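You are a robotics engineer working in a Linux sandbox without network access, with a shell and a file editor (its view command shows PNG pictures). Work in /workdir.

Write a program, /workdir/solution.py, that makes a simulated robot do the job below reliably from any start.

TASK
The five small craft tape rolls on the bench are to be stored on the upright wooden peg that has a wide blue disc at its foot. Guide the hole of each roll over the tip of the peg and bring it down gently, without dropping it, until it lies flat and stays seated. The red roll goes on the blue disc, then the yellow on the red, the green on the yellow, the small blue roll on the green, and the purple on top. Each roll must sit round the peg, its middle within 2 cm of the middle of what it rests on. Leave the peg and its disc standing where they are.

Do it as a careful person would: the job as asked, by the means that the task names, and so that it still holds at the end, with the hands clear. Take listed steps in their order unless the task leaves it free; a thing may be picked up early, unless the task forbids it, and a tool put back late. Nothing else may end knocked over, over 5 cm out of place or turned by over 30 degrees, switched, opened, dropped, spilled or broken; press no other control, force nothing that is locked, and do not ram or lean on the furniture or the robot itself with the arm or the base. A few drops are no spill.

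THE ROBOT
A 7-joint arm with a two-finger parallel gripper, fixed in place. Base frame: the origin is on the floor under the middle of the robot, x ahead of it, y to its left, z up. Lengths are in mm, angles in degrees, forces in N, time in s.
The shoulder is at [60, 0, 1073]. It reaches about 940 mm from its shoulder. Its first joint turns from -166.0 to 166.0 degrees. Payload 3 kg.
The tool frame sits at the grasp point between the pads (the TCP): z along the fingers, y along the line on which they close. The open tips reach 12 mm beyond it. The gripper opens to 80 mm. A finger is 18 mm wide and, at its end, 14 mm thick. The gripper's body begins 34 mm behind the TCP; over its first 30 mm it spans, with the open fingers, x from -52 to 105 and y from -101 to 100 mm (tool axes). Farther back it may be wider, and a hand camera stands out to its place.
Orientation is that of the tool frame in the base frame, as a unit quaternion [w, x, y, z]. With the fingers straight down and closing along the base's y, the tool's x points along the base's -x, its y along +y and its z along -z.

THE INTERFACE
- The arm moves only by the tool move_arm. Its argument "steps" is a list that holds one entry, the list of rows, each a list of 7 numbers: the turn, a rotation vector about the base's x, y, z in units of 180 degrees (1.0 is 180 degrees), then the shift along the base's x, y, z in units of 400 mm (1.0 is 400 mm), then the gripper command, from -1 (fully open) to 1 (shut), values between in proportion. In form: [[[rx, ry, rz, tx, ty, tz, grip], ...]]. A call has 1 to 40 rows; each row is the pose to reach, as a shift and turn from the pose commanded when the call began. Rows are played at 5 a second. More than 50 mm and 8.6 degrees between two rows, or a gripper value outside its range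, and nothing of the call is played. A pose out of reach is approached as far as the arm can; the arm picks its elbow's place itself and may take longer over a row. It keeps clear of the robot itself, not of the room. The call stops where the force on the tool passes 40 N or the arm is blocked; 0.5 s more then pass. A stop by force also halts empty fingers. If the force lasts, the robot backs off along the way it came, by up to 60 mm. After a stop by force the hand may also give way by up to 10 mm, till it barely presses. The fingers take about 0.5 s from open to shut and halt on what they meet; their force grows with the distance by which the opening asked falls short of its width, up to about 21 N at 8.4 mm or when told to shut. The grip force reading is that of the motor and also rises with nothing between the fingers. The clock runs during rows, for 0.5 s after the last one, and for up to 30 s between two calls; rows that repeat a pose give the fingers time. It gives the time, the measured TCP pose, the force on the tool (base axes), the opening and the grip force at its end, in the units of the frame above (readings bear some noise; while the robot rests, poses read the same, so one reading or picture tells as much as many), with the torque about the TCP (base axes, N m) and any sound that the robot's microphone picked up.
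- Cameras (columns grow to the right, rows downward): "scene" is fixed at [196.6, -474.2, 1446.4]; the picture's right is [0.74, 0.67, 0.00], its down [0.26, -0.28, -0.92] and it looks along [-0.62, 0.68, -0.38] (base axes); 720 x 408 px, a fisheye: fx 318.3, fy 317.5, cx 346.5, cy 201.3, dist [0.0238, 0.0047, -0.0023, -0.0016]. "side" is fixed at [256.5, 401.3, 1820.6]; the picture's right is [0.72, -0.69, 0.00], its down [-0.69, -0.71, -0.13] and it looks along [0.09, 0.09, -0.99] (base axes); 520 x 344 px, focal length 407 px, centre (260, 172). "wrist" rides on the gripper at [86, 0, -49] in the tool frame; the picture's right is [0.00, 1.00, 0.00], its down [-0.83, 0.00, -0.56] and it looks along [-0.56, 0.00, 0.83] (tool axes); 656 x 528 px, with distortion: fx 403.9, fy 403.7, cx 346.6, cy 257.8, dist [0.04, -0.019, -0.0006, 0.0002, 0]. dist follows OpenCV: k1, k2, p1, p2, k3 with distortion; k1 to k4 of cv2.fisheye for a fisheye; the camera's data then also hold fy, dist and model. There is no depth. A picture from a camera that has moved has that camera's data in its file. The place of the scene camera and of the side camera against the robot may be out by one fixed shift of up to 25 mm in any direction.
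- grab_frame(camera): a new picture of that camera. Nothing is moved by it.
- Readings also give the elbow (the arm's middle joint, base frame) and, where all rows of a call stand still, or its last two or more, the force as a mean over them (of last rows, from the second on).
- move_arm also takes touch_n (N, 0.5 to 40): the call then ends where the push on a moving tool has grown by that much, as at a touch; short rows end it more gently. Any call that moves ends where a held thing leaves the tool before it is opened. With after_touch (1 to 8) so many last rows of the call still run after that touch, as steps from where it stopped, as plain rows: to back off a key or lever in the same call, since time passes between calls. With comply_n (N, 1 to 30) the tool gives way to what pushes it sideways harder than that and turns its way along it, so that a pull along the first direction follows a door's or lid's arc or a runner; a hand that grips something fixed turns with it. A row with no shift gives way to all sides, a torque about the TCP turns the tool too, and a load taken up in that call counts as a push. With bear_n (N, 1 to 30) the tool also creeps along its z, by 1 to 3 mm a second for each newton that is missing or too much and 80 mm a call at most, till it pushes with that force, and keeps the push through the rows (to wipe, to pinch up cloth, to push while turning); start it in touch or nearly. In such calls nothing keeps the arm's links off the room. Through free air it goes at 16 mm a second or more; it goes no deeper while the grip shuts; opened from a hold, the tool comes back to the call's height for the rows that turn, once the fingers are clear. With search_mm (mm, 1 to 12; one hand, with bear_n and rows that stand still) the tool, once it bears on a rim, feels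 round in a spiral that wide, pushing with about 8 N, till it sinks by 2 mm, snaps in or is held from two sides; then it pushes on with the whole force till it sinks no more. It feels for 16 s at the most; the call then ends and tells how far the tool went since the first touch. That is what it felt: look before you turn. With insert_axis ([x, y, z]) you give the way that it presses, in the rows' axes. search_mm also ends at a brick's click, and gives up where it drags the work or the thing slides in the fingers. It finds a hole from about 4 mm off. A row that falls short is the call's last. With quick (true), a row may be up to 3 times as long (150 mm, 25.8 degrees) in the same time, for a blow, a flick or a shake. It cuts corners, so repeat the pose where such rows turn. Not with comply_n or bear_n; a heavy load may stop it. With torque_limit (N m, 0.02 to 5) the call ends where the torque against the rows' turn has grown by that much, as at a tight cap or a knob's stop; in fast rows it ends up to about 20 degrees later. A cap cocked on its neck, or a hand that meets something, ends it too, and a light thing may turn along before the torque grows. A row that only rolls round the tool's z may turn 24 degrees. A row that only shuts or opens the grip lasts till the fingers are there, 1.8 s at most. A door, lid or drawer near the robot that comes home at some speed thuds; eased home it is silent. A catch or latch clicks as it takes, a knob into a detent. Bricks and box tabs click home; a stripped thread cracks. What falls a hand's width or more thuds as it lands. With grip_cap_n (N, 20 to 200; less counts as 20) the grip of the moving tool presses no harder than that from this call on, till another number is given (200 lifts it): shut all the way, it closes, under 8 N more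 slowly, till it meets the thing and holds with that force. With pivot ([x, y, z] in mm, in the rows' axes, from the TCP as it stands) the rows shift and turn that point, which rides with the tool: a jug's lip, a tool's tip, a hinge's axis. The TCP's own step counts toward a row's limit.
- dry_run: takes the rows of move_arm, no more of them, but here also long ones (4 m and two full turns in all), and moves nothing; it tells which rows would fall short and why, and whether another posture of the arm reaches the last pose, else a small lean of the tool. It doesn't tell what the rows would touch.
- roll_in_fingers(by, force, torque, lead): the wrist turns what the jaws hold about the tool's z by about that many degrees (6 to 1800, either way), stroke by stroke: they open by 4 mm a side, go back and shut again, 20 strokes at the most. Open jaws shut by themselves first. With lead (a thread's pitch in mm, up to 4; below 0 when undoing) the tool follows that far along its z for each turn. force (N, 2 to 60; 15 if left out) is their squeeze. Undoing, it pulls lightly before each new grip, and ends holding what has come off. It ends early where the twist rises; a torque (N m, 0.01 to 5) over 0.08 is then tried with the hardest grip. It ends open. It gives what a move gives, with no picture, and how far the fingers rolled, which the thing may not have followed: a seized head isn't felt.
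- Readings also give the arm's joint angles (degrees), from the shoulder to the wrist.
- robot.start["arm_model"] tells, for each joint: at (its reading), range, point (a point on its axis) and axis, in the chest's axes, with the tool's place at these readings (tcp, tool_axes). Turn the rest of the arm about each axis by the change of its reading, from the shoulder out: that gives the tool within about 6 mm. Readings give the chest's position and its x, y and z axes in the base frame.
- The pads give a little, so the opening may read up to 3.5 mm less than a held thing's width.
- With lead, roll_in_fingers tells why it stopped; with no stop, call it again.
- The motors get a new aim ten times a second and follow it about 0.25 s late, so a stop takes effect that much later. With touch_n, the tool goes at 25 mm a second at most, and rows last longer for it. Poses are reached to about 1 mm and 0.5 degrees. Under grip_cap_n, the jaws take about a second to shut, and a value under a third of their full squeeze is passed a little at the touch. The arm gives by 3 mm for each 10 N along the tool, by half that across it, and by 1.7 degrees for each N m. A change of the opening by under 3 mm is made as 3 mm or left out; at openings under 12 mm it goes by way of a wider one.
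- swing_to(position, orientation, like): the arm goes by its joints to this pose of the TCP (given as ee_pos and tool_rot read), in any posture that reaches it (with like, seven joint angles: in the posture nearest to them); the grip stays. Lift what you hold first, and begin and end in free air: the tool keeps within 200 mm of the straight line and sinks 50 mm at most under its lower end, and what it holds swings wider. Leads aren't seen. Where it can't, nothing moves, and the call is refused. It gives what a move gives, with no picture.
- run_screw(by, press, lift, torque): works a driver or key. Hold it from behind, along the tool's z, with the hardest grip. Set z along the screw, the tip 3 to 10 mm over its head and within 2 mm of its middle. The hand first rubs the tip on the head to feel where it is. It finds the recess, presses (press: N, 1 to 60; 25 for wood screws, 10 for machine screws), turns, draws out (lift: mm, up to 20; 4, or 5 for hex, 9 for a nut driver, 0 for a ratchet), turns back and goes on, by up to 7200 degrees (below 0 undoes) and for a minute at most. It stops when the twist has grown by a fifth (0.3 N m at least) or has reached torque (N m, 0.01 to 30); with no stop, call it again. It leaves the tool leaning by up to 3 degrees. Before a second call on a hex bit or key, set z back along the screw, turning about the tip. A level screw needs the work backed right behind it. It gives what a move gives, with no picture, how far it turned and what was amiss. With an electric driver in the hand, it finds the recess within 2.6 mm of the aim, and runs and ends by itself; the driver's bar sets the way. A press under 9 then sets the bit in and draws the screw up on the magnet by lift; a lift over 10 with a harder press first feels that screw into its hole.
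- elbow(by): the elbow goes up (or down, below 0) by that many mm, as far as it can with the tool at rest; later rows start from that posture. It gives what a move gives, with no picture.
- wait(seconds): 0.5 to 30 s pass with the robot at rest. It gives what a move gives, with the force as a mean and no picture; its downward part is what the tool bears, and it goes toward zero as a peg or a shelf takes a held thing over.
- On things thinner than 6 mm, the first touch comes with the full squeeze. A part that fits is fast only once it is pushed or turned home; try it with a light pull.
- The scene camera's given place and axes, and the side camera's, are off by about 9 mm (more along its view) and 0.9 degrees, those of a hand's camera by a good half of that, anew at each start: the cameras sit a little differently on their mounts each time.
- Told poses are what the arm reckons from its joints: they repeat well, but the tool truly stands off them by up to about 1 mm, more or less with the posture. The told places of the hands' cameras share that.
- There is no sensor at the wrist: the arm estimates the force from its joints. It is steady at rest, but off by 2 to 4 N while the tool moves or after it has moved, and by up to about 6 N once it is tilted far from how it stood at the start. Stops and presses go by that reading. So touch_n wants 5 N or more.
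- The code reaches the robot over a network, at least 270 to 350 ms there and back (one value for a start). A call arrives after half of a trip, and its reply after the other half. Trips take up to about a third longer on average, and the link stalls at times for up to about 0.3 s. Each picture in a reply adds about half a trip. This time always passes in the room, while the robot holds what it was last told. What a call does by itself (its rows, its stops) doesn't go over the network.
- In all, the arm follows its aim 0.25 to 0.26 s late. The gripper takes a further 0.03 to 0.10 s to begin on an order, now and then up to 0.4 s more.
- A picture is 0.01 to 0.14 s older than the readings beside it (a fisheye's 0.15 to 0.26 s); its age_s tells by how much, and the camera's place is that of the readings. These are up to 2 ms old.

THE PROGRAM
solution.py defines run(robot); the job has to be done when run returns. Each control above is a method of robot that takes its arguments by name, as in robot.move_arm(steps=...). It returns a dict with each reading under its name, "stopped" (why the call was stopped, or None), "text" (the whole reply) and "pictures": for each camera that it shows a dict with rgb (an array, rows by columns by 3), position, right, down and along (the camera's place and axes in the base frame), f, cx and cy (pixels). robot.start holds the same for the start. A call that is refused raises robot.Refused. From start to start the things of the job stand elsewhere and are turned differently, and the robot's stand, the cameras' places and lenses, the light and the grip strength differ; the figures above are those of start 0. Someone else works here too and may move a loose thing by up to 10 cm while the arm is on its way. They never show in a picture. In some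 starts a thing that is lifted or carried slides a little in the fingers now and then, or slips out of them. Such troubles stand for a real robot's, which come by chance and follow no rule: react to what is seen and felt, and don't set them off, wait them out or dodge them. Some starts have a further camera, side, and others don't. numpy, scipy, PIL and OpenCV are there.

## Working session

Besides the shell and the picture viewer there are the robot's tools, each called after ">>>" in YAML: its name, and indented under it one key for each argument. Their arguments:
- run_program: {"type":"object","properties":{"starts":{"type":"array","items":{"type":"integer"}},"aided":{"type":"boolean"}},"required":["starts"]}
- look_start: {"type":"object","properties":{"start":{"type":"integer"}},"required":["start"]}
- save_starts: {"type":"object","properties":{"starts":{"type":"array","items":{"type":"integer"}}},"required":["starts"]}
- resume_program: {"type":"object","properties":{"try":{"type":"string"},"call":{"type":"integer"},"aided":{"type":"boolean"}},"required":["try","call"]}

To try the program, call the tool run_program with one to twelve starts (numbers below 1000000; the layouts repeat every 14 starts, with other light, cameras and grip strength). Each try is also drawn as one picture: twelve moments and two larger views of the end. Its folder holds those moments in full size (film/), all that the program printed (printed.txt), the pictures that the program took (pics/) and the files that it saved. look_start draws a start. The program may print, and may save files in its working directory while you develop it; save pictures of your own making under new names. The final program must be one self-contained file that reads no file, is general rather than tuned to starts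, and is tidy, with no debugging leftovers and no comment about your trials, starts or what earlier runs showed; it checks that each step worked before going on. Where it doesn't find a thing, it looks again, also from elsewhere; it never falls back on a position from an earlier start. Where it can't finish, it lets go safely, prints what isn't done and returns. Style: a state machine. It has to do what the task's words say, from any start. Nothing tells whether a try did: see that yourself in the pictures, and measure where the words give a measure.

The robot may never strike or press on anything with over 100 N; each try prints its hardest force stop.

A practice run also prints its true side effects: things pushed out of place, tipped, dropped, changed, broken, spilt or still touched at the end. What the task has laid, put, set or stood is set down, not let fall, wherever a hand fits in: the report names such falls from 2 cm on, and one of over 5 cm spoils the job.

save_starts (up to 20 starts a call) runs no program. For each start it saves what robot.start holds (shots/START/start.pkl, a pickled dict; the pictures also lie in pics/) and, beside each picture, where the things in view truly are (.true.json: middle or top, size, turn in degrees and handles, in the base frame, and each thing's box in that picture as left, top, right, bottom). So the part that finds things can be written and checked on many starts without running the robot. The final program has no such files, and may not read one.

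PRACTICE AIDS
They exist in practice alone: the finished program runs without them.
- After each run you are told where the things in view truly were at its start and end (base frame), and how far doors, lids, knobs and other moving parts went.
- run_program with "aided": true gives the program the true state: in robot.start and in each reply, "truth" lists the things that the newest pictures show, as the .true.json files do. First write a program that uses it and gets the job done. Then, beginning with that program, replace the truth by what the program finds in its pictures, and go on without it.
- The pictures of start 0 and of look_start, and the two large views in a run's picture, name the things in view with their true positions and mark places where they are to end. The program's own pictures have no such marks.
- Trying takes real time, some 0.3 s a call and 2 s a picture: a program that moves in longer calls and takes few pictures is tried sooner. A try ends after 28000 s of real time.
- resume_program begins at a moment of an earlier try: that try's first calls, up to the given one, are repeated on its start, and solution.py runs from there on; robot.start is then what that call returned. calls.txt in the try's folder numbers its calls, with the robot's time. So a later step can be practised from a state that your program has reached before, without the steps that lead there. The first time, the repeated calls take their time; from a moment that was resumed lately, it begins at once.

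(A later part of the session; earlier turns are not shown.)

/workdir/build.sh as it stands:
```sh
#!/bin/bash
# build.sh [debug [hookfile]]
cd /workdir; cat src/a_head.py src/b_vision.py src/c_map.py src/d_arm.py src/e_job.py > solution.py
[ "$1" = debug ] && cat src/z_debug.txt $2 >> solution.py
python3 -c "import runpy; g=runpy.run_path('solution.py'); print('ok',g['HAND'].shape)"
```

```bash
cd /workdir && cat src/c_map.py src/d_arm.py
```

```text
# ---------------------------------------------------------------- what is known of the bench

@dataclass
class Track:
    """The sightings of one thing while it lay at one place on the bench."""
    place: np.ndarray
    height: float
    sightings: list = field(default_factory=list)


class Bench:
    """The bench's height, the things on it, its bare parts and the camera's mount."""

    def __init__(self, robot, shoulder):
        self.robot = robot
        self.shoulder = shoulder
        self.mount = np.zeros(6)
        self.gain = None
        self.calibrated = False
        self.z = None
        self.foot = None        # the peg's axis, at the bench
        self.rolls = {}         # colour: Fit, of the loose rolls
        self.tracks = []
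        self.open_tracks = {}
        self.touches = []
        self.bare = []          # pairs of a view and its distances to unknown things

    def picture(self):
        picture = self.robot.grab_frame(camera="wrist")["pictures"]["wrist"]
        if self.foot is None:
            self.gain = white_balance(picture["rgb"])
        return View(picture, self.mount, self.gain)

    def note_disc(self, view):
        height = DISC_TOP - DISC_ROUNDING

        def plausible(centre, slack):
            if self.z is None:
                return abs(centre[2] - self.shoulder[2] + 200) < 250 + slack
            return abs(centre[2] - self.z - height) < 35 + slack

        fit = find_disc(view, plausible, [] if self.foot is None else [self.foot + height * UP])
        if fit is None:
            return False
        if self.z is None:
            self.z = fit.centre[2] - height
        self.foot = self.put_on_bench("disc", view, fit, height) - height * UP
        return True

    def note_roll(self, view, colour, thorough=False):
        def plausible(centre, slack):
            return (-25 - slack < centre[2] - self.z < 75 + slack
                    and 20 - slack < apart(centre, self.foot) < 700 + slack
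                    and apart(centre, self.shoulder) < 960 + slack)

        fit = find_roll(view, colour, plausible, thorough)
        if fit is None:
            return False
        depth_doubt = 0.03 * np.linalg.norm(fit.centre - view.eye) + (3 if self.calibrated else 20)
        if fit.lean < 12 and fit.centre[2] - self.z - ROLL_HEIGHT / 2 < depth_doubt:
            fit = Fit(self.put_on_bench(colour, view, fit, ROLL_HEIGHT / 2), UP, fit.score)
        if self.calibrated or colour not in self.rolls or fit.score > 0.85:
            self.rolls[colour] = fit
        return True

    def forget_roll(self, colour):
        self.rolls.pop(colour, None)
        self.open_tracks.pop(colour, None)

    def put_on_bench(self, name, view, fit, height):
        """Where a thing that lies on the bench is. A clear sighting also serves to calibrate."""
        local = view.local(fit.centre)

        def place():
            ray = view.axes @ local
            return view.eye + ray * (self.z + height - view.eye[2]) / ray[2]

        if fit.score > 0.85:
            track = self.open_tracks.get(name)
            if track is None or apart(track.place, place()) > (4 if self.calibrated else 40):
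                track = self.open_tracks[name] = Track(place()[:2], height)
                self.tracks.append(track)
            track.sightings.append((view.told_eye, view.told_axes, local))
            self.calibrate()
            view.remount(self.mount)
        return place()

    def note_touch(self, z):
        self.touches.append(z)
        self.calibrate()

    def calibrate(self):
        """Fit the camera's mount, the bench's height and the places to all that was seen and felt."""
        rows = [(index, track.height, *sighting) for index, track in enumerate(self.tracks)
                for sighting in track.sightings]
        if not rows:
            return
        which, heights, eyes, axes, locals_ = map(np.array, zip(*rows))
        ranges = np.linalg.norm(locals_, axis=1)
        rays = unit(np.einsum("nij,nj->ni", axes, locals_))

        def misfit(x):
            mounted = x[:3] + Rotation.from_rotvec(x[3:6], degrees=True).apply(locals_)
            gaps = (eyes + np.einsum("nij,nj->ni", axes, mounted)
                    - np.c_[x[7:].reshape(-1, 2)[which], x[6] + heights])
            along = np.sum(gaps * rays, axis=1)
            across = (gaps - along[:, None] * rays) / (0.5 + ranges[:, None] / 700)
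            return np.r_[across.ravel(), along / (0.8 + 12 * (ranges / 450) ** 3),
                         x[:3] / 8, x[3:6] / 0.7, (np.array(self.touches) - x[6]) / 0.4]

        start = np.r_[self.mount, self.z, np.ravel([track.place for track in self.tracks])]
        x = least_squares(misfit, start, loss="soft_l1", f_scale=1.5, max_nfev=50).x
        self.mount, self.z = x[:6], x[6]
        for track, place in zip(self.tracks, x[7:].reshape(-1, 2)):
            track.place = place

    def middle(self):
        """The middle of the things of the job."""
        places = np.array([self.foot] + [fit.centre for fit in self.rolls.values()])
        return at_height((places.min(axis=0) + places.max(axis=0)) / 2, self.z)

    def posts(self, piled=0, without=None):
        """The known things as upright cylinders: x, y, radius and top."""
        stand = ((FOOT_RADIUS, FOOT_TOP), (DISC_RADIUS, DISC_TOP), (PEG_RADIUS, PEG_HEIGHT),
                 (ROLL_RADIUS + 3, DISC_TOP + piled * ROLL_HEIGHT))
        posts = [(*self.foot[:2], radius, self.z + top) for radius, top in stand]
        posts += [(*fit.centre[:2], ROLL_RADIUS + 1, fit.centre[2] + half_height(fit.lean))
                  for colour, fit in self.rolls.items() if colour != without]
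        return np.array(posts)

    def note_bare(self, view):
        """Keep where this picture shows nothing but wood and known things."""
        view.remount(self.mount)
        unknown = 1 - view.mask("wood")
        for x, y, radius, top in self.posts():
            rim = [x, y, 0] + (radius + 6) * spokes(UP, 24)
            pixels = view.project(np.r_[rim + self.z * UP, rim + top * UP])
            cv2.fillConvexPoly(unknown, cv2.convexHull(pixels.astype(np.int32)), 0)
        unknown = cv2.morphologyEx(unknown, cv2.MORPH_OPEN, np.ones((7, 7), np.uint8))
        self.bare.append((view, edge_distance(unknown)))

    def room_from_unknown(self, points):
        """How far each point is at least from anything unknown, going by the best picture."""
        points = np.c_[points[:, :2], np.minimum(points[:, 2], self.z + 60)]
        return np.max([np.where(view.shows(points), view.sample(edges, points)
                                * view.local(points)[:, 2] / view.lens[0, 0], -20)
                       for view, edges in self.bare], axis=0)

    def free_spot(self, near):
        """A roomy, well reachable spot that is surely bench, as it lies between things seen on it."""
        places = [at_height(track.place, self.z) for track in self.tracks] + [self.foot]
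        spots = np.array([a + share * (b - a) for a in places for b in places
                          for share in (0.15, 0.3, 0.5)])
        room = np.minimum(room_from_posts(spots, self.posts()), self.room_from_unknown(spots))
        costs = [0.05 * apart(spot, near) + max(0, apart(spot, self.shoulder) - 720)
                 for spot in spots]
        return spots[np.argmax(np.minimum(room, 85) - costs)]


def half_height(lean):
    """How far a roll that leans so much reaches above and below its middle."""
    lean = np.radians(abs(lean))
    return ROLL_HEIGHT / 2 * abs(np.cos(lean)) + ROLL_RADIUS * np.sin(lean)


def room_from_posts(points, posts):
    """Each point's distance to the nearest post, negative within one."""
    beside = np.linalg.norm(points[:, None, :2] - posts[:, :2], axis=2) - posts[:, 2]
    above = points[:, 2:] - posts[:, 3]
    room = (np.hypot(np.maximum(beside, 0), np.maximum(above, 0))
            + np.minimum(np.maximum(beside, above), 0))
    return room.min(axis=1, initial=1000.0)


# ---------------------------------------------------------------- the arm

@dataclass(frozen=True)
class Pose:
    """The fingers lean by `tilt` from straight down towards `heading`, the camera on top.

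    The heading is not wrapped: it also tells how far the wrist is wound up.
    """
    tcp: np.ndarray
    heading: float
    tilt: float

    @property
    def axes(self):
        ahead, tilt = level(self.heading), np.radians(self.tilt)
        x = ahead * np.cos(tilt) + UP * np.sin(tilt)
        z = ahead * np.sin(tilt) - UP * np.cos(tilt)
        return np.c_[x, np.cross(z, x), z]

    def at(self, z):
        return replace(self, tcp=at_height(self.tcp, z))

    def shifted(self, shift):
        return replace(self, tcp=self.tcp + shift)

    def blend(self, other, share):
        return Pose(self.tcp + share * (other.tcp - self.tcp),
                    self.heading + share * (other.heading - self.heading),
                    self.tilt + share * (other.tilt - self.tilt))


def tip_depth(tilt):
    """How far the fingertips reach below the TCP."""
    return 12.9 * np.cos(np.radians(tilt)) + 9.6 * abs(np.sin(np.radians(tilt)))


def hand_surface():
    """Points all over the hand with its fingers ready to grasp, in the tool frame."""
    pad = READY / 2
    boxes = (((-10, 10), (pad, pad + 15), (-6, 13), 5),     # fingertip
             ((-11, 11), (pad, pad + 21), (-18, -6), 6),    # finger
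             ((-11, 11), (pad, pad + 27), (-34, -18), 7),
             ((-21, 21), (0, 103), (-100, -34), 9),         # body
             ((-53, -21), (0, 30), (-100, -43), 9),         # its boss
             ((21, 74), (0, 6), (-100, -70), 10),           # camera bracket
             ((76, 115), (0, 15), (-85, -48), 10),          # camera
             ((-50, 70), (0, 50), (-290, -100), 14))        # wrist
    half = []
    for *sides, spacing in boxes:
        lines = [np.linspace(low, high, int((high - low) / spacing) + 2) for low, high in sides]
        grid = np.stack(np.meshgrid(*lines, indexing="ij"), axis=-1)
        skin = np.ones(grid.shape[:3], bool)
        skin[1:-1, 1:-1, 1:-1] = False
        half.extend(grid[skin])
    return np.r_[half, np.multiply(half, [1, -1, 1])]


HAND = hand_surface()
CAMERA_PLACE = np.array([86.0, 0.0, -49.0])
CAMERA_DOWN_TILT = 34.0     # at this tilt the camera looks straight down


class Arm:
    """Moves along poses and keeps the latest readings."""

    ROWS_PER_SECOND, ROWS_PER_CALL = 5, 22

    def __init__(self, robot):
        self.robot = robot
        start = robot.start
        self.shoulder = (np.array(start["chest position"])
                         + np.array(start["arm_model"]["point"][0]) @ start["chest axes"])
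        self.opening = WIDE
        self.read(start)
        self.adopt_reading(self.bearing(self.tcp) - 135)

    def read(self, reply):
        self.tcp = np.array(reply["ee_pos"], float)
        self.axes = Rotation.from_quat(np.roll(reply["tool_rot"], -1)).as_matrix()
        self.width = reply["gripper_width"]
        self.stopped = reply["stopped"]

    def adopt_reading(self, heading_near):
        """Take the measured pose for the commanded one."""
        heading = heading_near + wrap(heading_of(self.axes[:, 1]) + 90 - heading_near)
        tilt = np.degrees(np.arctan2(self.axes[2, 0], -self.axes[2, 2]))
        self.pose, self.aimed_axes = Pose(self.tcp, heading, tilt), self.axes

    @property
    def holds(self):
        return self.opening == SQUEEZE and self.width > SQUEEZE + 4

    def bearing(self, point):
        return heading_of(point - self.shoulder)

    def swing(self, pose):
        """The heading against the arm's direction; at -180 the camera faces the robot's side."""
        return pose.heading - self.bearing(pose.tcp)

    def swings(self, tilt):
        """The range of swings that the wrist's joints allow at this tilt."""
        share = np.clip(tilt / GRASP_TILT, 0, 1)
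        return -290 - 40 * share, 20 - 45 * share

    def stretch(self, pose):
        """The distance from the shoulder to the wrist."""
        fingers = pose.axes[:, 2]
        wrist = pose.tcp - WRIST_LENGTH * fingers - self.shoulder
        return np.hypot(wrist @ fingers, np.linalg.norm(np.cross(wrist, fingers)) - WRIST_OFFSET)

    def drawn_in(self, pose, limit=ARM_LENGTH - 50):
        """The pose, brought as much nearer to the robot as it takes to reach it."""
        inward = -2 * level(self.bearing(pose.tcp))
        while self.stretch(pose) > limit and apart(pose.tcp, self.shoulder) > 380:
            pose = pose.shifted(inward)
        return pose

    def row(self, pose):
        turn = Rotation.from_matrix(pose.axes @ self.aimed_axes.T).as_rotvec() / np.pi
        return np.r_[turn, (pose.tcp - self.pose.tcp) / 400, 1 - 2 * self.opening / WIDE].tolist()

    def play(self, poses, touch=None):
        """Play one row for each pose. True if the last pose was reached without a stop."""
        options = {} if touch is None else {"touch_n": touch}
        for first in range(0, len(poses), self.ROWS_PER_CALL):
            part = poses[first:first + self.ROWS_PER_CALL]
            self.read(self.robot.move_arm(steps=[[self.row(pose) for pose in part]], **options))
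            self.pose, self.aimed_axes = part[-1], part[-1].axes
            off = np.linalg.norm(self.tcp - self.pose.tcp)
            askew = np.degrees(Rotation.from_matrix(self.axes @ self.aimed_axes.T).magnitude())
            if self.stopped or (touch is None and (off > 1.6 or askew > 1.0)):
                self.adopt_reading(part[len(part) // 2].heading)
            if self.stopped or off > 4 or askew > 3:
                return False
        return True

    def follow(self, path, speed=160.0):
        """Go through the poses, easing in and out."""
        path = [self.pose] + path
        step = speed / self.ROWS_PER_SECOND
        marks = np.cumsum([0] + [
            1e-6 + max(np.linalg.norm(b.tcp - a.tcp) / step,
                       np.hypot(b.heading - a.heading, b.tilt - a.tilt) / 7)
            for a, b in zip(path, path[1:])])
        paces = np.r_[0.3, 0.7, np.ones(max(0, int(marks[-1]) - 1)), 0.7, 0.3]
        poses = []
        for place in np.interp(np.cumsum(paces) / paces.sum() * marks[-1], marks, range(len(path))):
            leg = min(int(place), len(path) - 2)
            poses.append(path[leg].blend(path[leg + 1], place - leg))
        return self.play(poses)

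    def travel(self, goal, safe_z):
        """Rise to the safe height, then go to the goal without ever overreaching."""
        start = self.pose.at(max(self.pose.tcp[2], safe_z))
        limit = max(ARM_LENGTH - 50, self.stretch(start), self.stretch(goal))
        between = [self.drawn_in(start.blend(goal, share), limit)
                   for share in np.linspace(0.1, 0.9, 9)]
        return self.follow([start, *between, goal])

    def lower(self, z, touch):
        """Sink slowly to this height or till something is touched. True if nothing was."""
        count = int(abs(self.pose.tcp[2] - z) / 4.5) + 2
        goal = self.pose.at(z)
        return self.play([self.pose.blend(goal, (k + 1) / count) for k in range(count)], touch)

    def feel_down(self, z, early):
        """Sink till the touch that is due at this height. True unless it came over `early` too soon."""
        for touch in (LIGHT_TOUCH, FIRM_TOUCH):
            self.lower(z - 9, touch)
            if self.tcp[2] < z + early:
                return True
            self.follow([self.pose.shifted(3 * UP)])
        return False

    def set_opening(self, opening):
        self.opening = opening
        self.play([self.pose] * 4)
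```

```bash
cd /workdir && cat src/e_job.py src/z_debug.txt
```

```text
# ---------------------------------------------------------------- the job

@dataclass
class Hold:
    """How a roll sits in the fingers, in the tool frame."""
    centre: np.ndarray
    axis: np.ndarray

    @property
    def level_tilt(self):
        """The hand's tilt at which the roll lies level."""
        return (np.degrees(np.arctan2(self.axis[0], -self.axis[2])) + 70) % 180 - 70

    @property
    def thread_tilt(self):
        nearly_level = np.clip(GRASP_TILT, self.level_tilt - 3, self.level_tilt + 3)
        return float(np.clip(nearly_level, *THREAD_TILTS))

    def fits_peg(self):
        """Whether, held so, it goes down the peg level, clear of the palm and ahead of the tips."""
        tilt = self.thread_tilt
        axes = Pose(np.zeros(3), 0.0, tilt).axes
        roll, palm_edge = axes @ self.centre, axes @ [19, 0, -34]
        return (abs(self.level_tilt - tilt) < 10 and abs(self.axis[1]) < 0.2
                and roll[0] - palm_edge[0] > PEG_RADIUS + 3
                and roll[2] - ROLL_HEIGHT / 2 < 5 - tip_depth(tilt))

    def pose_for(self, centre, heading, tilt):
        """The hand's pose that brings the roll's middle to this place."""
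        pose = Pose(centre, heading, tilt)
        return pose.shifted(-pose.axes @ self.centre)


class Job:
    """The state machine. Each state is a method that returns the next one."""

    STATES_PER_ROLL = 70

    def __init__(self, robot):
        self.robot = robot
        self.arm = Arm(robot)
        self.bench = Bench(robot, self.arm.shoulder)
        self.piled = 0          # rolls on the peg so far
        self.states_used = 0    # for the present roll
        self.grasp = None       # the planned grasp
        self.failed = []        # poses that proved blocked or out of reach
        self.hold = None        # the roll in the fingers
        self.tip = None         # the peg's tip as last sighted
        self.last_place = None  # where the present roll was last known to be
        self.felt_seat = False
        self.trouble = "too many attempts"

    def run(self):
        state = self.find_peg
        while state not in (self.finish, self.give_up):
            self.states_used += 1
            try:
                state = state() if self.states_used <= self.STATES_PER_ROLL else self.give_up
            except self.robot.Refused as refusal:
                state = self.fail(f"a call was refused ({refusal})")
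        state()

    # -- helpers

    @property
    def colour(self):
        return ORDER[self.piled]

    @property
    def safe_z(self):
        return self.arm.tcp[2] if self.bench.z is None else self.bench.z + TRAVEL_HEIGHT

    @property
    def seat(self):
        """Where the present roll's middle is to end."""
        return at_height(self.bench.foot, self.bench.z + DISC_TOP + (self.piled + 0.5) * ROLL_HEIGHT)

    def fail(self, trouble):
        self.trouble = trouble
        return self.give_up

    def travel(self, goal):
        return self.arm.travel(goal, self.safe_z)

    def rise(self):
        if self.arm.tcp[2] < self.safe_z - 3:
            self.arm.follow([self.arm.pose.at(self.safe_z)], speed=90)

    def look_at(self, point, swing, tilt, height):
        """A picture from this height with the point a little above its middle, if reach allows."""
        pose = Pose(at_height(point, self.bench.z + height), self.arm.bearing(point) + swing, tilt)
        eye = pose.tcp + pose.axes @ CAMERA_PLACE
        back = (eye[2] - point[2]) * np.tan(np.radians(tilt - CAMERA_DOWN_TILT + 7))
        shift = at_height(point - back * level(pose.heading) - eye, 0)
        self.travel(self.arm.drawn_in(pose.shifted(shift)))
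        return self.bench.picture()

    def own_side(self, swing):
        """This swing or its mirror image, whichever is nearer to the present one."""
        return swing if self.arm.swing(self.arm.pose) > -180 else -360 - swing

    def headings(self, point, tilt):
        low, high = self.arm.swings(tilt)
        return self.arm.bearing(point) + np.arange(low, high + 1, 5)

    def merit(self, pose, posts):
        """How good a pose is to sink into from above; -inf if it is blocked or out of reach."""
        arm = self.arm
        stretch = max(arm.stretch(pose), arm.stretch(pose.at(self.safe_z)))
        if stretch > ARM_LENGTH:
            return -np.inf
        wrist = pose.tcp - WRIST_LENGTH * pose.axes[:, 2]
        inward = -level(arm.bearing(wrist))
        forearm = [wrist + along * inward + 60 * spokes(inward, 20) for along in range(50, 200, 18)]
        points = np.vstack([pose.tcp + HAND @ pose.axes.T, *forearm])
        points = points[points[:, 2] < self.safe_z]
        room = room_from_posts(points, posts).min()
        if room < 2.5:
            return -np.inf
        unknown = self.bench.room_from_unknown(points)
        sideways = abs(wrap(arm.swing(pose)))
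        failures = sum(apart(pose.tcp, other.tcp) < 25 and abs(pose.tilt - other.tilt) < 10
                       and abs(pose.heading - other.heading) < 22 for other in self.failed)
        return (min(room, 10) + 0.3 * min(room, 25)
                - np.clip(8 - unknown.min(), 0, 16) - 60 * np.mean(unknown < 0)
                - 0.12 * max(0, 55 - sideways) - 0.02 * max(0, sideways - 70)
                - 0.08 * max(0, stretch - 660) - 0.008 * abs(pose.heading - arm.pose.heading)
                - (1.5 if arm.swing(pose) < -180 else 0) - 40 * failures)

    def best(self, poses, floor, without=None):
        """The best of these poses for work on a floor of this height, or None."""
        posts = self.bench.posts(self.piled, without)
        merits = [self.merit(pose, posts[posts[:, 3] > floor + 4]) for pose in poses]
        return poses[int(np.argmax(merits))] if max(merits, default=-np.inf) > -70 else None

    def floor_under(self, roll):
        lowest = roll.centre[2] - half_height(roll.lean)
        if apart(roll.centre, self.bench.foot) < DISC_RADIUS:
            return max(lowest, self.bench.z + DISC_TOP)
        return lowest if lowest > self.bench.z + 7 else self.bench.z

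    def grasp_pose(self, roll, heading, tilt):
        z = max(roll.centre[2] + 2, self.floor_under(roll) + tip_depth(tilt) + TIP_GAP)
        return Pose(at_height(roll.centre - 0.1 * tilt * level(heading), z), heading, tilt)

    def grasp_choices(self, roll):
        """Groups of grasps, first those that serve for threading, then those to lay it anew."""
        if roll.lean < 15:
            for tilt in (GRASP_TILT, 44, 30, 15, 0):
                yield [self.grasp_pose(roll, heading, tilt)
                       for heading in self.headings(roll.centre, tilt)]
            return
        poses = [self.grasp_pose(roll, heading, tilt) for tilt in range(-10, 51, 10)
                 for heading in self.headings(roll.centre, tilt)]
        holds = [Hold(np.zeros(3), roll.axis @ pose.axes) for pose in poses]
        for skew, lean_left in ((5, 10), (5, 32), (15, 42), (28, 55)):
            yield [pose for pose, hold in zip(poses, holds)
                   if abs(hold.axis[1]) < np.sin(np.radians(skew))
                   and abs(hold.level_tilt - np.clip(hold.level_tilt, *BENCH_TILTS)) < lean_left]

    def look_for_roll(self, view):
        """Note the loose rolls in this picture. True if the present one is among them."""
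        for colour in ORDER[self.piled + 1:]:
            self.bench.note_roll(view, colour)
        return self.bench.note_roll(view, self.colour, thorough=True)

    def measure_hold(self, view):
        arm = self.arm
        expected = Fit(arm.tcp + arm.axes @ self.hold.centre, arm.axes @ self.hold.axis)
        fit = find_held(view, self.colour, expected, arm.axes)
        return fit and Hold((fit.centre - arm.tcp) @ arm.axes, fit.axis @ arm.axes)

    def let_go(self):
        self.arm.set_opening(READY)
        self.hold = None
        self.last_place = at_height(self.arm.tcp, self.bench.z)
        self.rise()

    # -- states

    def find_peg(self):
        """Look round from high up till the disc is seen."""
        arm = self.arm
        first = arm.bearing(arm.tcp)
        for radius, height in ((550, 200), (450, 270)):
            for turn in (0, 30, -30, -60, 60, 90, -90):
                bearing = np.clip(first + turn, -130, 130)
                pose = Pose(arm.shoulder + radius * level(bearing) + height * UP, bearing - 180, 8)
                arm.travel(pose, pose.tcp[2])
                view = self.bench.picture()
                if self.bench.note_disc(view):
                    for colour in ORDER:
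                        self.bench.note_roll(view, colour)
                    return self.survey
        return self.fail("the peg was not found")

    def survey(self):
        """Look at the things from several sides, which also calibrates the camera."""
        bench, views, disc_seen = self.bench, [], 0
        for swing, tilt, height in ((-180, 12, 390), (-270, 38, 340), (-170, 25, 290),
                                    (-80, 42, 330)):
            view = self.look_at(bench.middle(), swing, tilt, height)
            disc_seen += bench.note_disc(view)
            for colour in ORDER:
                bench.note_roll(view, colour)
            views.append(view)
        if not disc_seen:
            self.bench = Bench(self.robot, self.arm.shoulder)
            return self.find_peg
        bench.calibrated = True
        for view in views:
            bench.note_bare(view)
        return self.plan

    def search(self):
        """Look for the present roll, near where it was and then farther and farther round."""
        self.bench.forget_roll(self.colour)
        self.arm.opening = WIDE
        foot = self.bench.foot
        near = self.bench.middle() if self.last_place is None else self.last_place
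        sweep = [self.arm.shoulder + 680 * level(self.arm.bearing(foot) + turn)
                 for turn in (25, -25, -50, 50)]
        looks = [(near, self.own_side(-80), 34, 340), (near, -180, 15, 380),
                 (foot, -270, 36, 300), (foot, -70, 36, 300)]
        looks += [(at_height(point, self.bench.z), -130, 25, 380) for point in sweep]
        for look in looks:
            view = self.look_at(*look)
            self.bench.note_disc(view)
            if self.look_for_roll(view):
                return self.plan
        if self.felt_seat:
            return self.next_roll
        return self.fail(f"the {self.colour} roll was not found")

    def plan(self):
        """Choose from which side to take the roll."""
        roll = self.bench.rolls.get(self.colour)
        if roll is None:
            return self.search
        self.last_place, self.felt_seat = at_height(roll.centre, self.bench.z), False
        for poses in self.grasp_choices(roll):
            self.grasp = self.best(poses, self.floor_under(roll), self.colour)
            if self.grasp is not None:
                return self.hover
        return self.fail(f"the hand can't get at the {self.colour} roll")

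    def hover(self):
        """Go over the roll and see that all is still as planned."""
        if not self.travel(self.grasp.at(self.safe_z)):
            return self.blocked
        return self.confirm_roll(8) or self.approach

    def approach(self):
        """Sink till the tips are just above the roll, and look at it from close by."""
        self.arm.opening = READY
        if not self.arm.lower(self.grasp.tcp[2] + 36, FIRM_TOUCH):
            return self.blocked
        return self.confirm_roll(4) or self.take

    def confirm_roll(self, allowed_shift):
        """Aim the grasp anew by a fresh picture; if things have changed, give the state to go to."""
        bench = self.bench
        before = bench.rolls[self.colour]
        view = bench.picture()
        bench.note_disc(view)
        if not self.look_for_roll(view):
            return self.search
        roll = bench.rolls[self.colour]
        self.grasp = self.grasp_pose(roll, self.grasp.heading, self.grasp.tilt)
        if (apart(roll.centre, before.centre) > allowed_shift or abs(roll.axis @ before.axis) < 0.96
                or self.best([self.grasp], self.floor_under(roll), self.colour) is None):
            return self.plan
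        return None

    def blocked(self):
        """Back off upwards from a grasp that didn't work, to try another."""
        self.failed.append(self.grasp)
        self.let_go()
        return self.plan

    def take(self):
        """Sink round the roll, feeling for what it lies on, and close the fingers."""
        arm, grasp, roll = self.arm, self.grasp, self.bench.rolls[self.colour]
        arm.follow([grasp.at(arm.pose.tcp[2])])
        if roll.lean < 15:
            if not arm.feel_down(grasp.tcp[2] - TIP_GAP, early=6):
                return self.blocked
            floor = arm.tcp[2] - tip_depth(grasp.tilt)
            if arm.stopped and abs(floor - self.bench.z) < 3:
                self.bench.note_touch(floor)
            arm.follow([grasp.at(arm.tcp[2] + TIP_GAP)])
        elif not arm.lower(grasp.tcp[2], LIGHT_TOUCH) and arm.tcp[2] > grasp.tcp[2] + 6:
            return self.blocked
        arm.set_opening(SQUEEZE)
        if not arm.holds or arm.width > 2 * ROLL_RADIUS + 5:
            return self.blocked
        self.hold = Hold((roll.centre - arm.tcp) @ arm.axes * [1, 0, 1],
                         unit(roll.axis @ arm.axes * [1, 0, 1]))
        self.bench.forget_roll(self.colour)
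        return self.carry if self.hold.fits_peg() else self.lay_down

    def carry(self):
        """Bring the roll beside the peg, the camera straight above the tip."""
        arm, seat, tilt = self.arm, self.seat, self.hold.thread_tilt
        self.rise()
        if not arm.holds:
            return self.lost
        seated = self.best([self.hold.pose_for(seat, heading, tilt)
                            for heading in self.headings(seat, tilt)], self.bench.z + PEG_HEIGHT)
        if seated is None:
            return self.fail("the hand can't get at the peg")
        pose = Pose(seat, seated.heading, CAMERA_DOWN_TILT - 7)
        arrived = self.travel(pose.shifted(-pose.axes @ CAMERA_PLACE).at(self.safe_z))
        if not arm.holds:
            return self.lost
        if not arrived:
            self.failed.append(seated)
            return self.carry
        return self.sight

    def sight(self):
        """Measure, in one picture, the peg's tip and how the roll sits in the fingers."""
        bench = self.bench
        before = bench.foot
        view = bench.picture()
        hold = self.measure_hold(view)
        self.hold = hold or self.hold
        if not bench.note_disc(view):
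            return self.refind_peg
        if apart(bench.foot, before) > 8:
            return self.carry
        if hold is None or not hold.fits_peg():
            return self.lay_down
        over_disc = at_height(bench.foot, bench.z + PEG_HEIGHT - PEG_DOME)
        tip = find_tip(view, over_disc)
        self.tip = at_height(over_disc if tip is None else tip, bench.z + PEG_HEIGHT)
        return self.align

    def refind_peg(self):
        for swing, tilt in ((self.own_side(-70), 38), (-180, 12)):
            if self.bench.note_disc(self.look_at(self.bench.foot, swing, tilt, 320)):
                return self.carry
        return self.fail("the peg was not found again")

    def align(self):
        """Bring the hole over the tip and see that the roll hasn't slid meanwhile."""
        arm, hold = self.arm, self.hold
        pose = hold.pose_for(self.tip + UP * (ROLL_HEIGHT / 2 + 9), arm.pose.heading,
                             hold.thread_tilt)
        arrived = arm.follow([pose.at(max(pose.tcp[2], self.safe_z)), pose], speed=80)
        if not arm.holds:
            return self.lost
        if not arrived:
            self.failed.append(pose)
            return self.carry
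        now = self.measure_hold(self.bench.picture())
        if now is not None and apart(arm.tcp + arm.axes @ now.centre, self.tip) > 3:
            return self.carry
        return self.thread

    def thread(self):
        """Bring the roll down the peg till it is felt to rest on the pile."""
        arm = self.arm
        seated = self.hold.pose_for(self.seat, arm.pose.heading, arm.pose.tilt)
        down = arm.feel_down(seated.tcp[2], early=9)
        if not arm.holds:
            return self.lost
        if not down:
            self.failed.append(seated)
            return self.carry
        self.felt_seat = bool(arm.stopped)
        return self.release

    def release(self):
        self.let_go()
        return self.inspect

    def lost(self):
        """The roll has left the fingers: it may be on the peg or anywhere on the bench."""
        self.let_go()
        return self.inspect if apart(self.last_place, self.bench.foot) < 40 else self.search

    def lay_down(self):
        """Lay the roll flat on a free spot, to take it anew."""
        arm, hold = self.arm, self.hold
        self.rise()
        spot = self.bench.free_spot(arm.tcp)
        tilt = float(np.clip(hold.level_tilt, *BENCH_TILTS))
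        centre = spot + UP * half_height(hold.level_tilt - tilt)
        pose = self.best([hold.pose_for(centre, heading, tilt)
                          for heading in self.headings(spot, tilt)], spot[2])
        if pose is None:
            return self.fail(f"there is no room to lay the {self.colour} roll down")
        z = max(pose.tcp[2], spot[2] + tip_depth(tilt))
        down = arm.holds and self.travel(pose.at(self.safe_z)) and arm.feel_down(z, early=16)
        if not arm.holds:
            return self.lost
        if not down:
            self.failed.append(pose)
            return self.lay_down
        self.let_go()
        self.bench.rolls[self.colour] = Fit(spot + UP * ROLL_HEIGHT / 2, UP)
        return self.plan

    def inspect(self):
        """Look at the pile from the side: every roll so far has to be in its place."""
        foot = self.bench.foot
        for swing in (self.own_side(-45), self.own_side(-65)):
            view = self.look_at(foot + UP * 70, swing, 62, TRAVEL_HEIGHT)
            self.bench.note_disc(view)
            if all(is_on_peg(view, self.bench.foot, place) for place in range(self.piled + 1)):
                return self.next_roll
        return self.search

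    def next_roll(self):
        self.piled += 1
        self.states_used, self.failed, self.felt_seat, self.last_place = 0, [], False, None
        return self.plan if self.piled < len(ORDER) else self.finish

    def finish(self):
        self.rise()
        print("Done: all five rolls are on the peg.")

    def give_up(self):
        """Lay down what is held, get clear and tell what is left."""
        try:
            for _ in range(3):
                if self.hold is not None and self.arm.holds:
                    self.lay_down()
            if self.arm.holds:
                self.arm.lower(self.bench.z, LIGHT_TOUCH)
            self.arm.set_opening(READY)
            self.rise()
        except self.robot.Refused as refusal:
            print(f"The arm could not be cleared: {refusal}")
        print(f"Not done: {self.trouble}. Not on the peg: {', '.join(ORDER[self.piled:])}.")


def run(robot):
    Job(robot).run()


# ======== DEBUG
import pickle, time
class _Proxy:
    def __init__(s, r):
        s.r=r; s.start=r.start; s.Refused=r.Refused; s.truth=r.start.get('truth'); s.last=r.start; s.n=0; s.pics=[]; s.f=open('dbg.txt','w'); s.state=''
    def log(s,*a): print(*a,file=s.f,flush=True)
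    def move_arm(s,**k):
        o=s.r.move_arm(**k); s.n+=1; s.truth=o.get('truth'); s.last=o
        extra=[l for l in o['text'].split('\n') if not l.startswith(('clock','ee_','tool_','contact','wrist_','gripper_','finger_','joint','elbow','chest'))]
        s.log('    #%d t=%.0f'%(s.n,o['clock']),o['ee_pos'],'w',o['gripper_width'],'q',np.round(o['joint angles']).astype(int).tolist(),'F',o['contact_force'],' '.join(extra).replace("the force on the tool changed by as much as was asked; the commanded pose now lies on the row's line, as far along as the tool got",'TOUCH'))
        return o
    def grab_frame(s,**k):
        o=s.r.grab_frame(**k); s.n+=1; s.truth=o.get('truth')
        s.pics.append(dict(n=s.n,state=s.state,truth=s.truth,mount=s.job.bench.mount,gain=s.job.bench.gain,tcp=s.job.arm.tcp,axes=s.job.arm.axes,z=s.job.bench.z,foot=s.job.bench.foot,piled=s.job.piled))
        s.log('    #%d pic'%s.n)
        return o
    def __getattr__(s,n):
        s.n+=1
        return getattr(s.r,n)
def run(robot):
    P=_Proxy(robot); job=P.job=Job(P); G=Job.run.__globals__
    def wf(n):
        f=G[n]
        def g(*a,**k):
            o=f(*a,**k)
            tag=[x for x in a[1:3] if isinstance(x,(str,int))]
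            if isinstance(o,Fit): P.log('      ',n,*tag,o.centre.round(1),'lean %.0f'%o.lean,'score %.2f'%o.score)
            elif n!='find_roll' and o is not True: P.log('      ',n,*tag,o if not isinstance(o,np.ndarray) else o.round(1))
            return o
        G[n]=g
    for n in ('find_roll','find_disc','find_tip','find_held','is_on_peg'): wf(n)
    def ws(n):
        f=getattr(job,n)
        def g():
            P.state=n; b=job.bench; t=''
            if P.truth and job.piled<5:
                ts=[t for t in P.truth if t['name']=='craft tape roll']
                if len(ts)==5: t='TRUE %s tilt %s tool %s'%(ts[job.piled]['centre'],ts[job.piled]['tilt'],((ts[job.piled]['centre']-job.arm.tcp)@job.arm.axes).round(1))
            h=job.hold
            P.log(n.upper(),job.piled,'swing %.0f'%job.arm.swing(job.arm.pose),'hold %s %.0f'%(h.centre.round(1),h.level_tilt) if h else '',t,('mount %s z %.1f cpu %.0f'%(b.mount.round(2),b.z,time.process_time())) if n in('plan','finish') else '')
            if '_hook' in G: G['_hook'](n,job,P)
            return f()
        setattr(job,n,g)
    for n in 'find_peg survey search plan hover approach blocked take carry sight refind_peg align thread release lost lay_down inspect next_roll finish give_up look_closer'.split():
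        if hasattr(job,n): ws(n)
    try: job.run()
    finally: pickle.dump(P.pics,open('log.pkl','wb'))
```

```bash
cd /workdir && ./build.sh debug && grep -n -A30 "^THREAD 4" runs/007_start8/dbg.txt | cut -c1-260; grep -n -B2 -A8 "^THREAD [23]" runs/007_start8/dbg.txt | cut -c1-260
```

```text
ok (2784, 3)
238:THREAD 4 swing -55 hold [-3.6  0.   8.6] 49 TRUE [431.0, 672.0, 1050.0] tilt 0 tool [-3.7  0.1  8.8] 
239-    #107 t=236 [426.6, 671.7, 1010.0] w 43.7 q [73, 34, -6, 88, -59, 48, -80] F [-2.2, -0.1, 1.0] stopped in row 14: TOUCH
240-RELEASE 4 swing -56 hold [-3.6  0.   8.6] 49 TRUE [431.0, 672.0, 1002.0] tilt 0 tool [-3.3  0.1  8.5] 
241-    #108 t=238 [426.6, 671.7, 1010.1] w 58.5 q [73, 34, -6, 88, -59, 48, -80] F [-2.3, -0.2, 0.4] mean force: [-2.24, -0.09, 0.23]
242-    #109 t=240 [426.2, 671.5, 1079.6] w 58.5 q [72, 30, -4, 86, -56, 53, -86] F [-1.4, -0.4, -0.3] 
243-INSPECT 4 swing -56  TRUE [431.0, 672.0, 1002.0] tilt 0 tool [-56.6  -0.   53.3] 
244-    #110 t=242 [293.3, 632.2, 1079.2] w 58.5 q [82, 14, -4, 111, -78, 53, -66] F [-1.7, -2.9, 0.2] 
245-    #111 pic
246-       find_disc [431.4 672.  925. ] lean 0 score 0.78
247-NEXT_ROLL 4 swing -54  TRUE [431.0, 672.0, 1002.0] tilt 0 tool [ -1.3   0.8 162.8] 
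248-FINISH 5 swing -54   mount [-2.44 -0.29  1.37 -0.35 -0.06 -0.45] z 899.4 cpu 10
155-    #66 pic
156-       find_held green [ 431.5  671.7 1050.6] lean 1 score 0.89
157:THREAD 2 swing -70 hold [-3.6 -0.1  9.3] 50 TRUE [431.0, 672.0, 1051.0] tilt 0 tool [-3.6 -0.5  9.1] 
158-    #67 t=153 [426.7, 672.2, 980.4] w 43.3 q [76, 42, -7, 78, -52, 62, -73] F [-0.1, -1.7, 3.3] stopped in row 21: TOUCH
159-RELEASE 2 swing -71 hold [-3.6 -0.1  9.3] 50 TRUE [431.0, 672.0, 972.0] tilt 0 tool [-3.7 -0.5  8.7] 
160-    #68 t=155 [426.7, 672.2, 980.4] w 58.5 q [76, 42, -7, 78, -52, 62, -73] F [0.1, -1.6, 2.9] mean force: [0.04, -1.62, 2.96]
161-    #69 t=157 [426.6, 672.0, 1080.0] w 58.5 q [75, 37, -6, 74, -50, 69, -81] F [-2.8, -2.4, -0.2] 
162-INSPECT 2 swing -71  TRUE [431.0, 672.0, 972.0] tilt 0 tool [-80.1  -0.5  72.6] 
163-    #70 t=159 [293.9, 632.0, 1079.2] w 58.5 q [84, 14, -5, 111, -78, 52, -66] F [-2.0, -2.8, -1.5] 
164-    #71 pic
165-       find_disc [432.2 671.8 924.5] lean 0 score 0.81
--
195-    #85 pic
196-       find_held blue [ 431.8  672.3 1050.6] lean 3 score 0.58
197:THREAD 3 swing -55 hold [-4.3  0.4  9.4] 50 TRUE [431.0, 672.0, 1051.0] tilt 0 tool [-3.9 -0.   8.6] 
198-    #86 t=194 [427.1, 671.9, 995.9] w 42.9 q [75, 35, -9, 88, -58, 47, -79] F [-1.3, 0.7, 1.3] stopped in row 18: TOUCH
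199-RELEASE 3 swing -56 hold [-4.3  0.4  9.4] 50 TRUE [431.0, 672.0, 987.0] tilt 0 tool [-4.3  0.3  8.7] 
200-    #87 t=195 [427.2, 671.8, 995.9] w 57.7 q [75, 35, -9, 89, -58, 46, -78] F [-1.3, 0.1, 0.1] mean force: [-1.44, 0.16, 0.06]
201-    #88 t=197 [427.0, 671.0, 1079.4] w 57.7 q [74, 30, -7, 86, -54, 52, -86] F [-2.1, 0.7, -0.8] 
202-INSPECT 3 swing -56  TRUE [431.0, 672.0, 987.0] tilt 0 tool [-68.3   0.1  62.4] 
203-    #89 t=200 [293.1, 631.9, 1079.1] w 57.7 q [85, 14, -6, 111, -78, 52, -66] F [-2.0, -1.7, -0.6] 
204-    #90 pic
205-       find_disc [432.6 672.  924.2] lean 0 score 0.81
```

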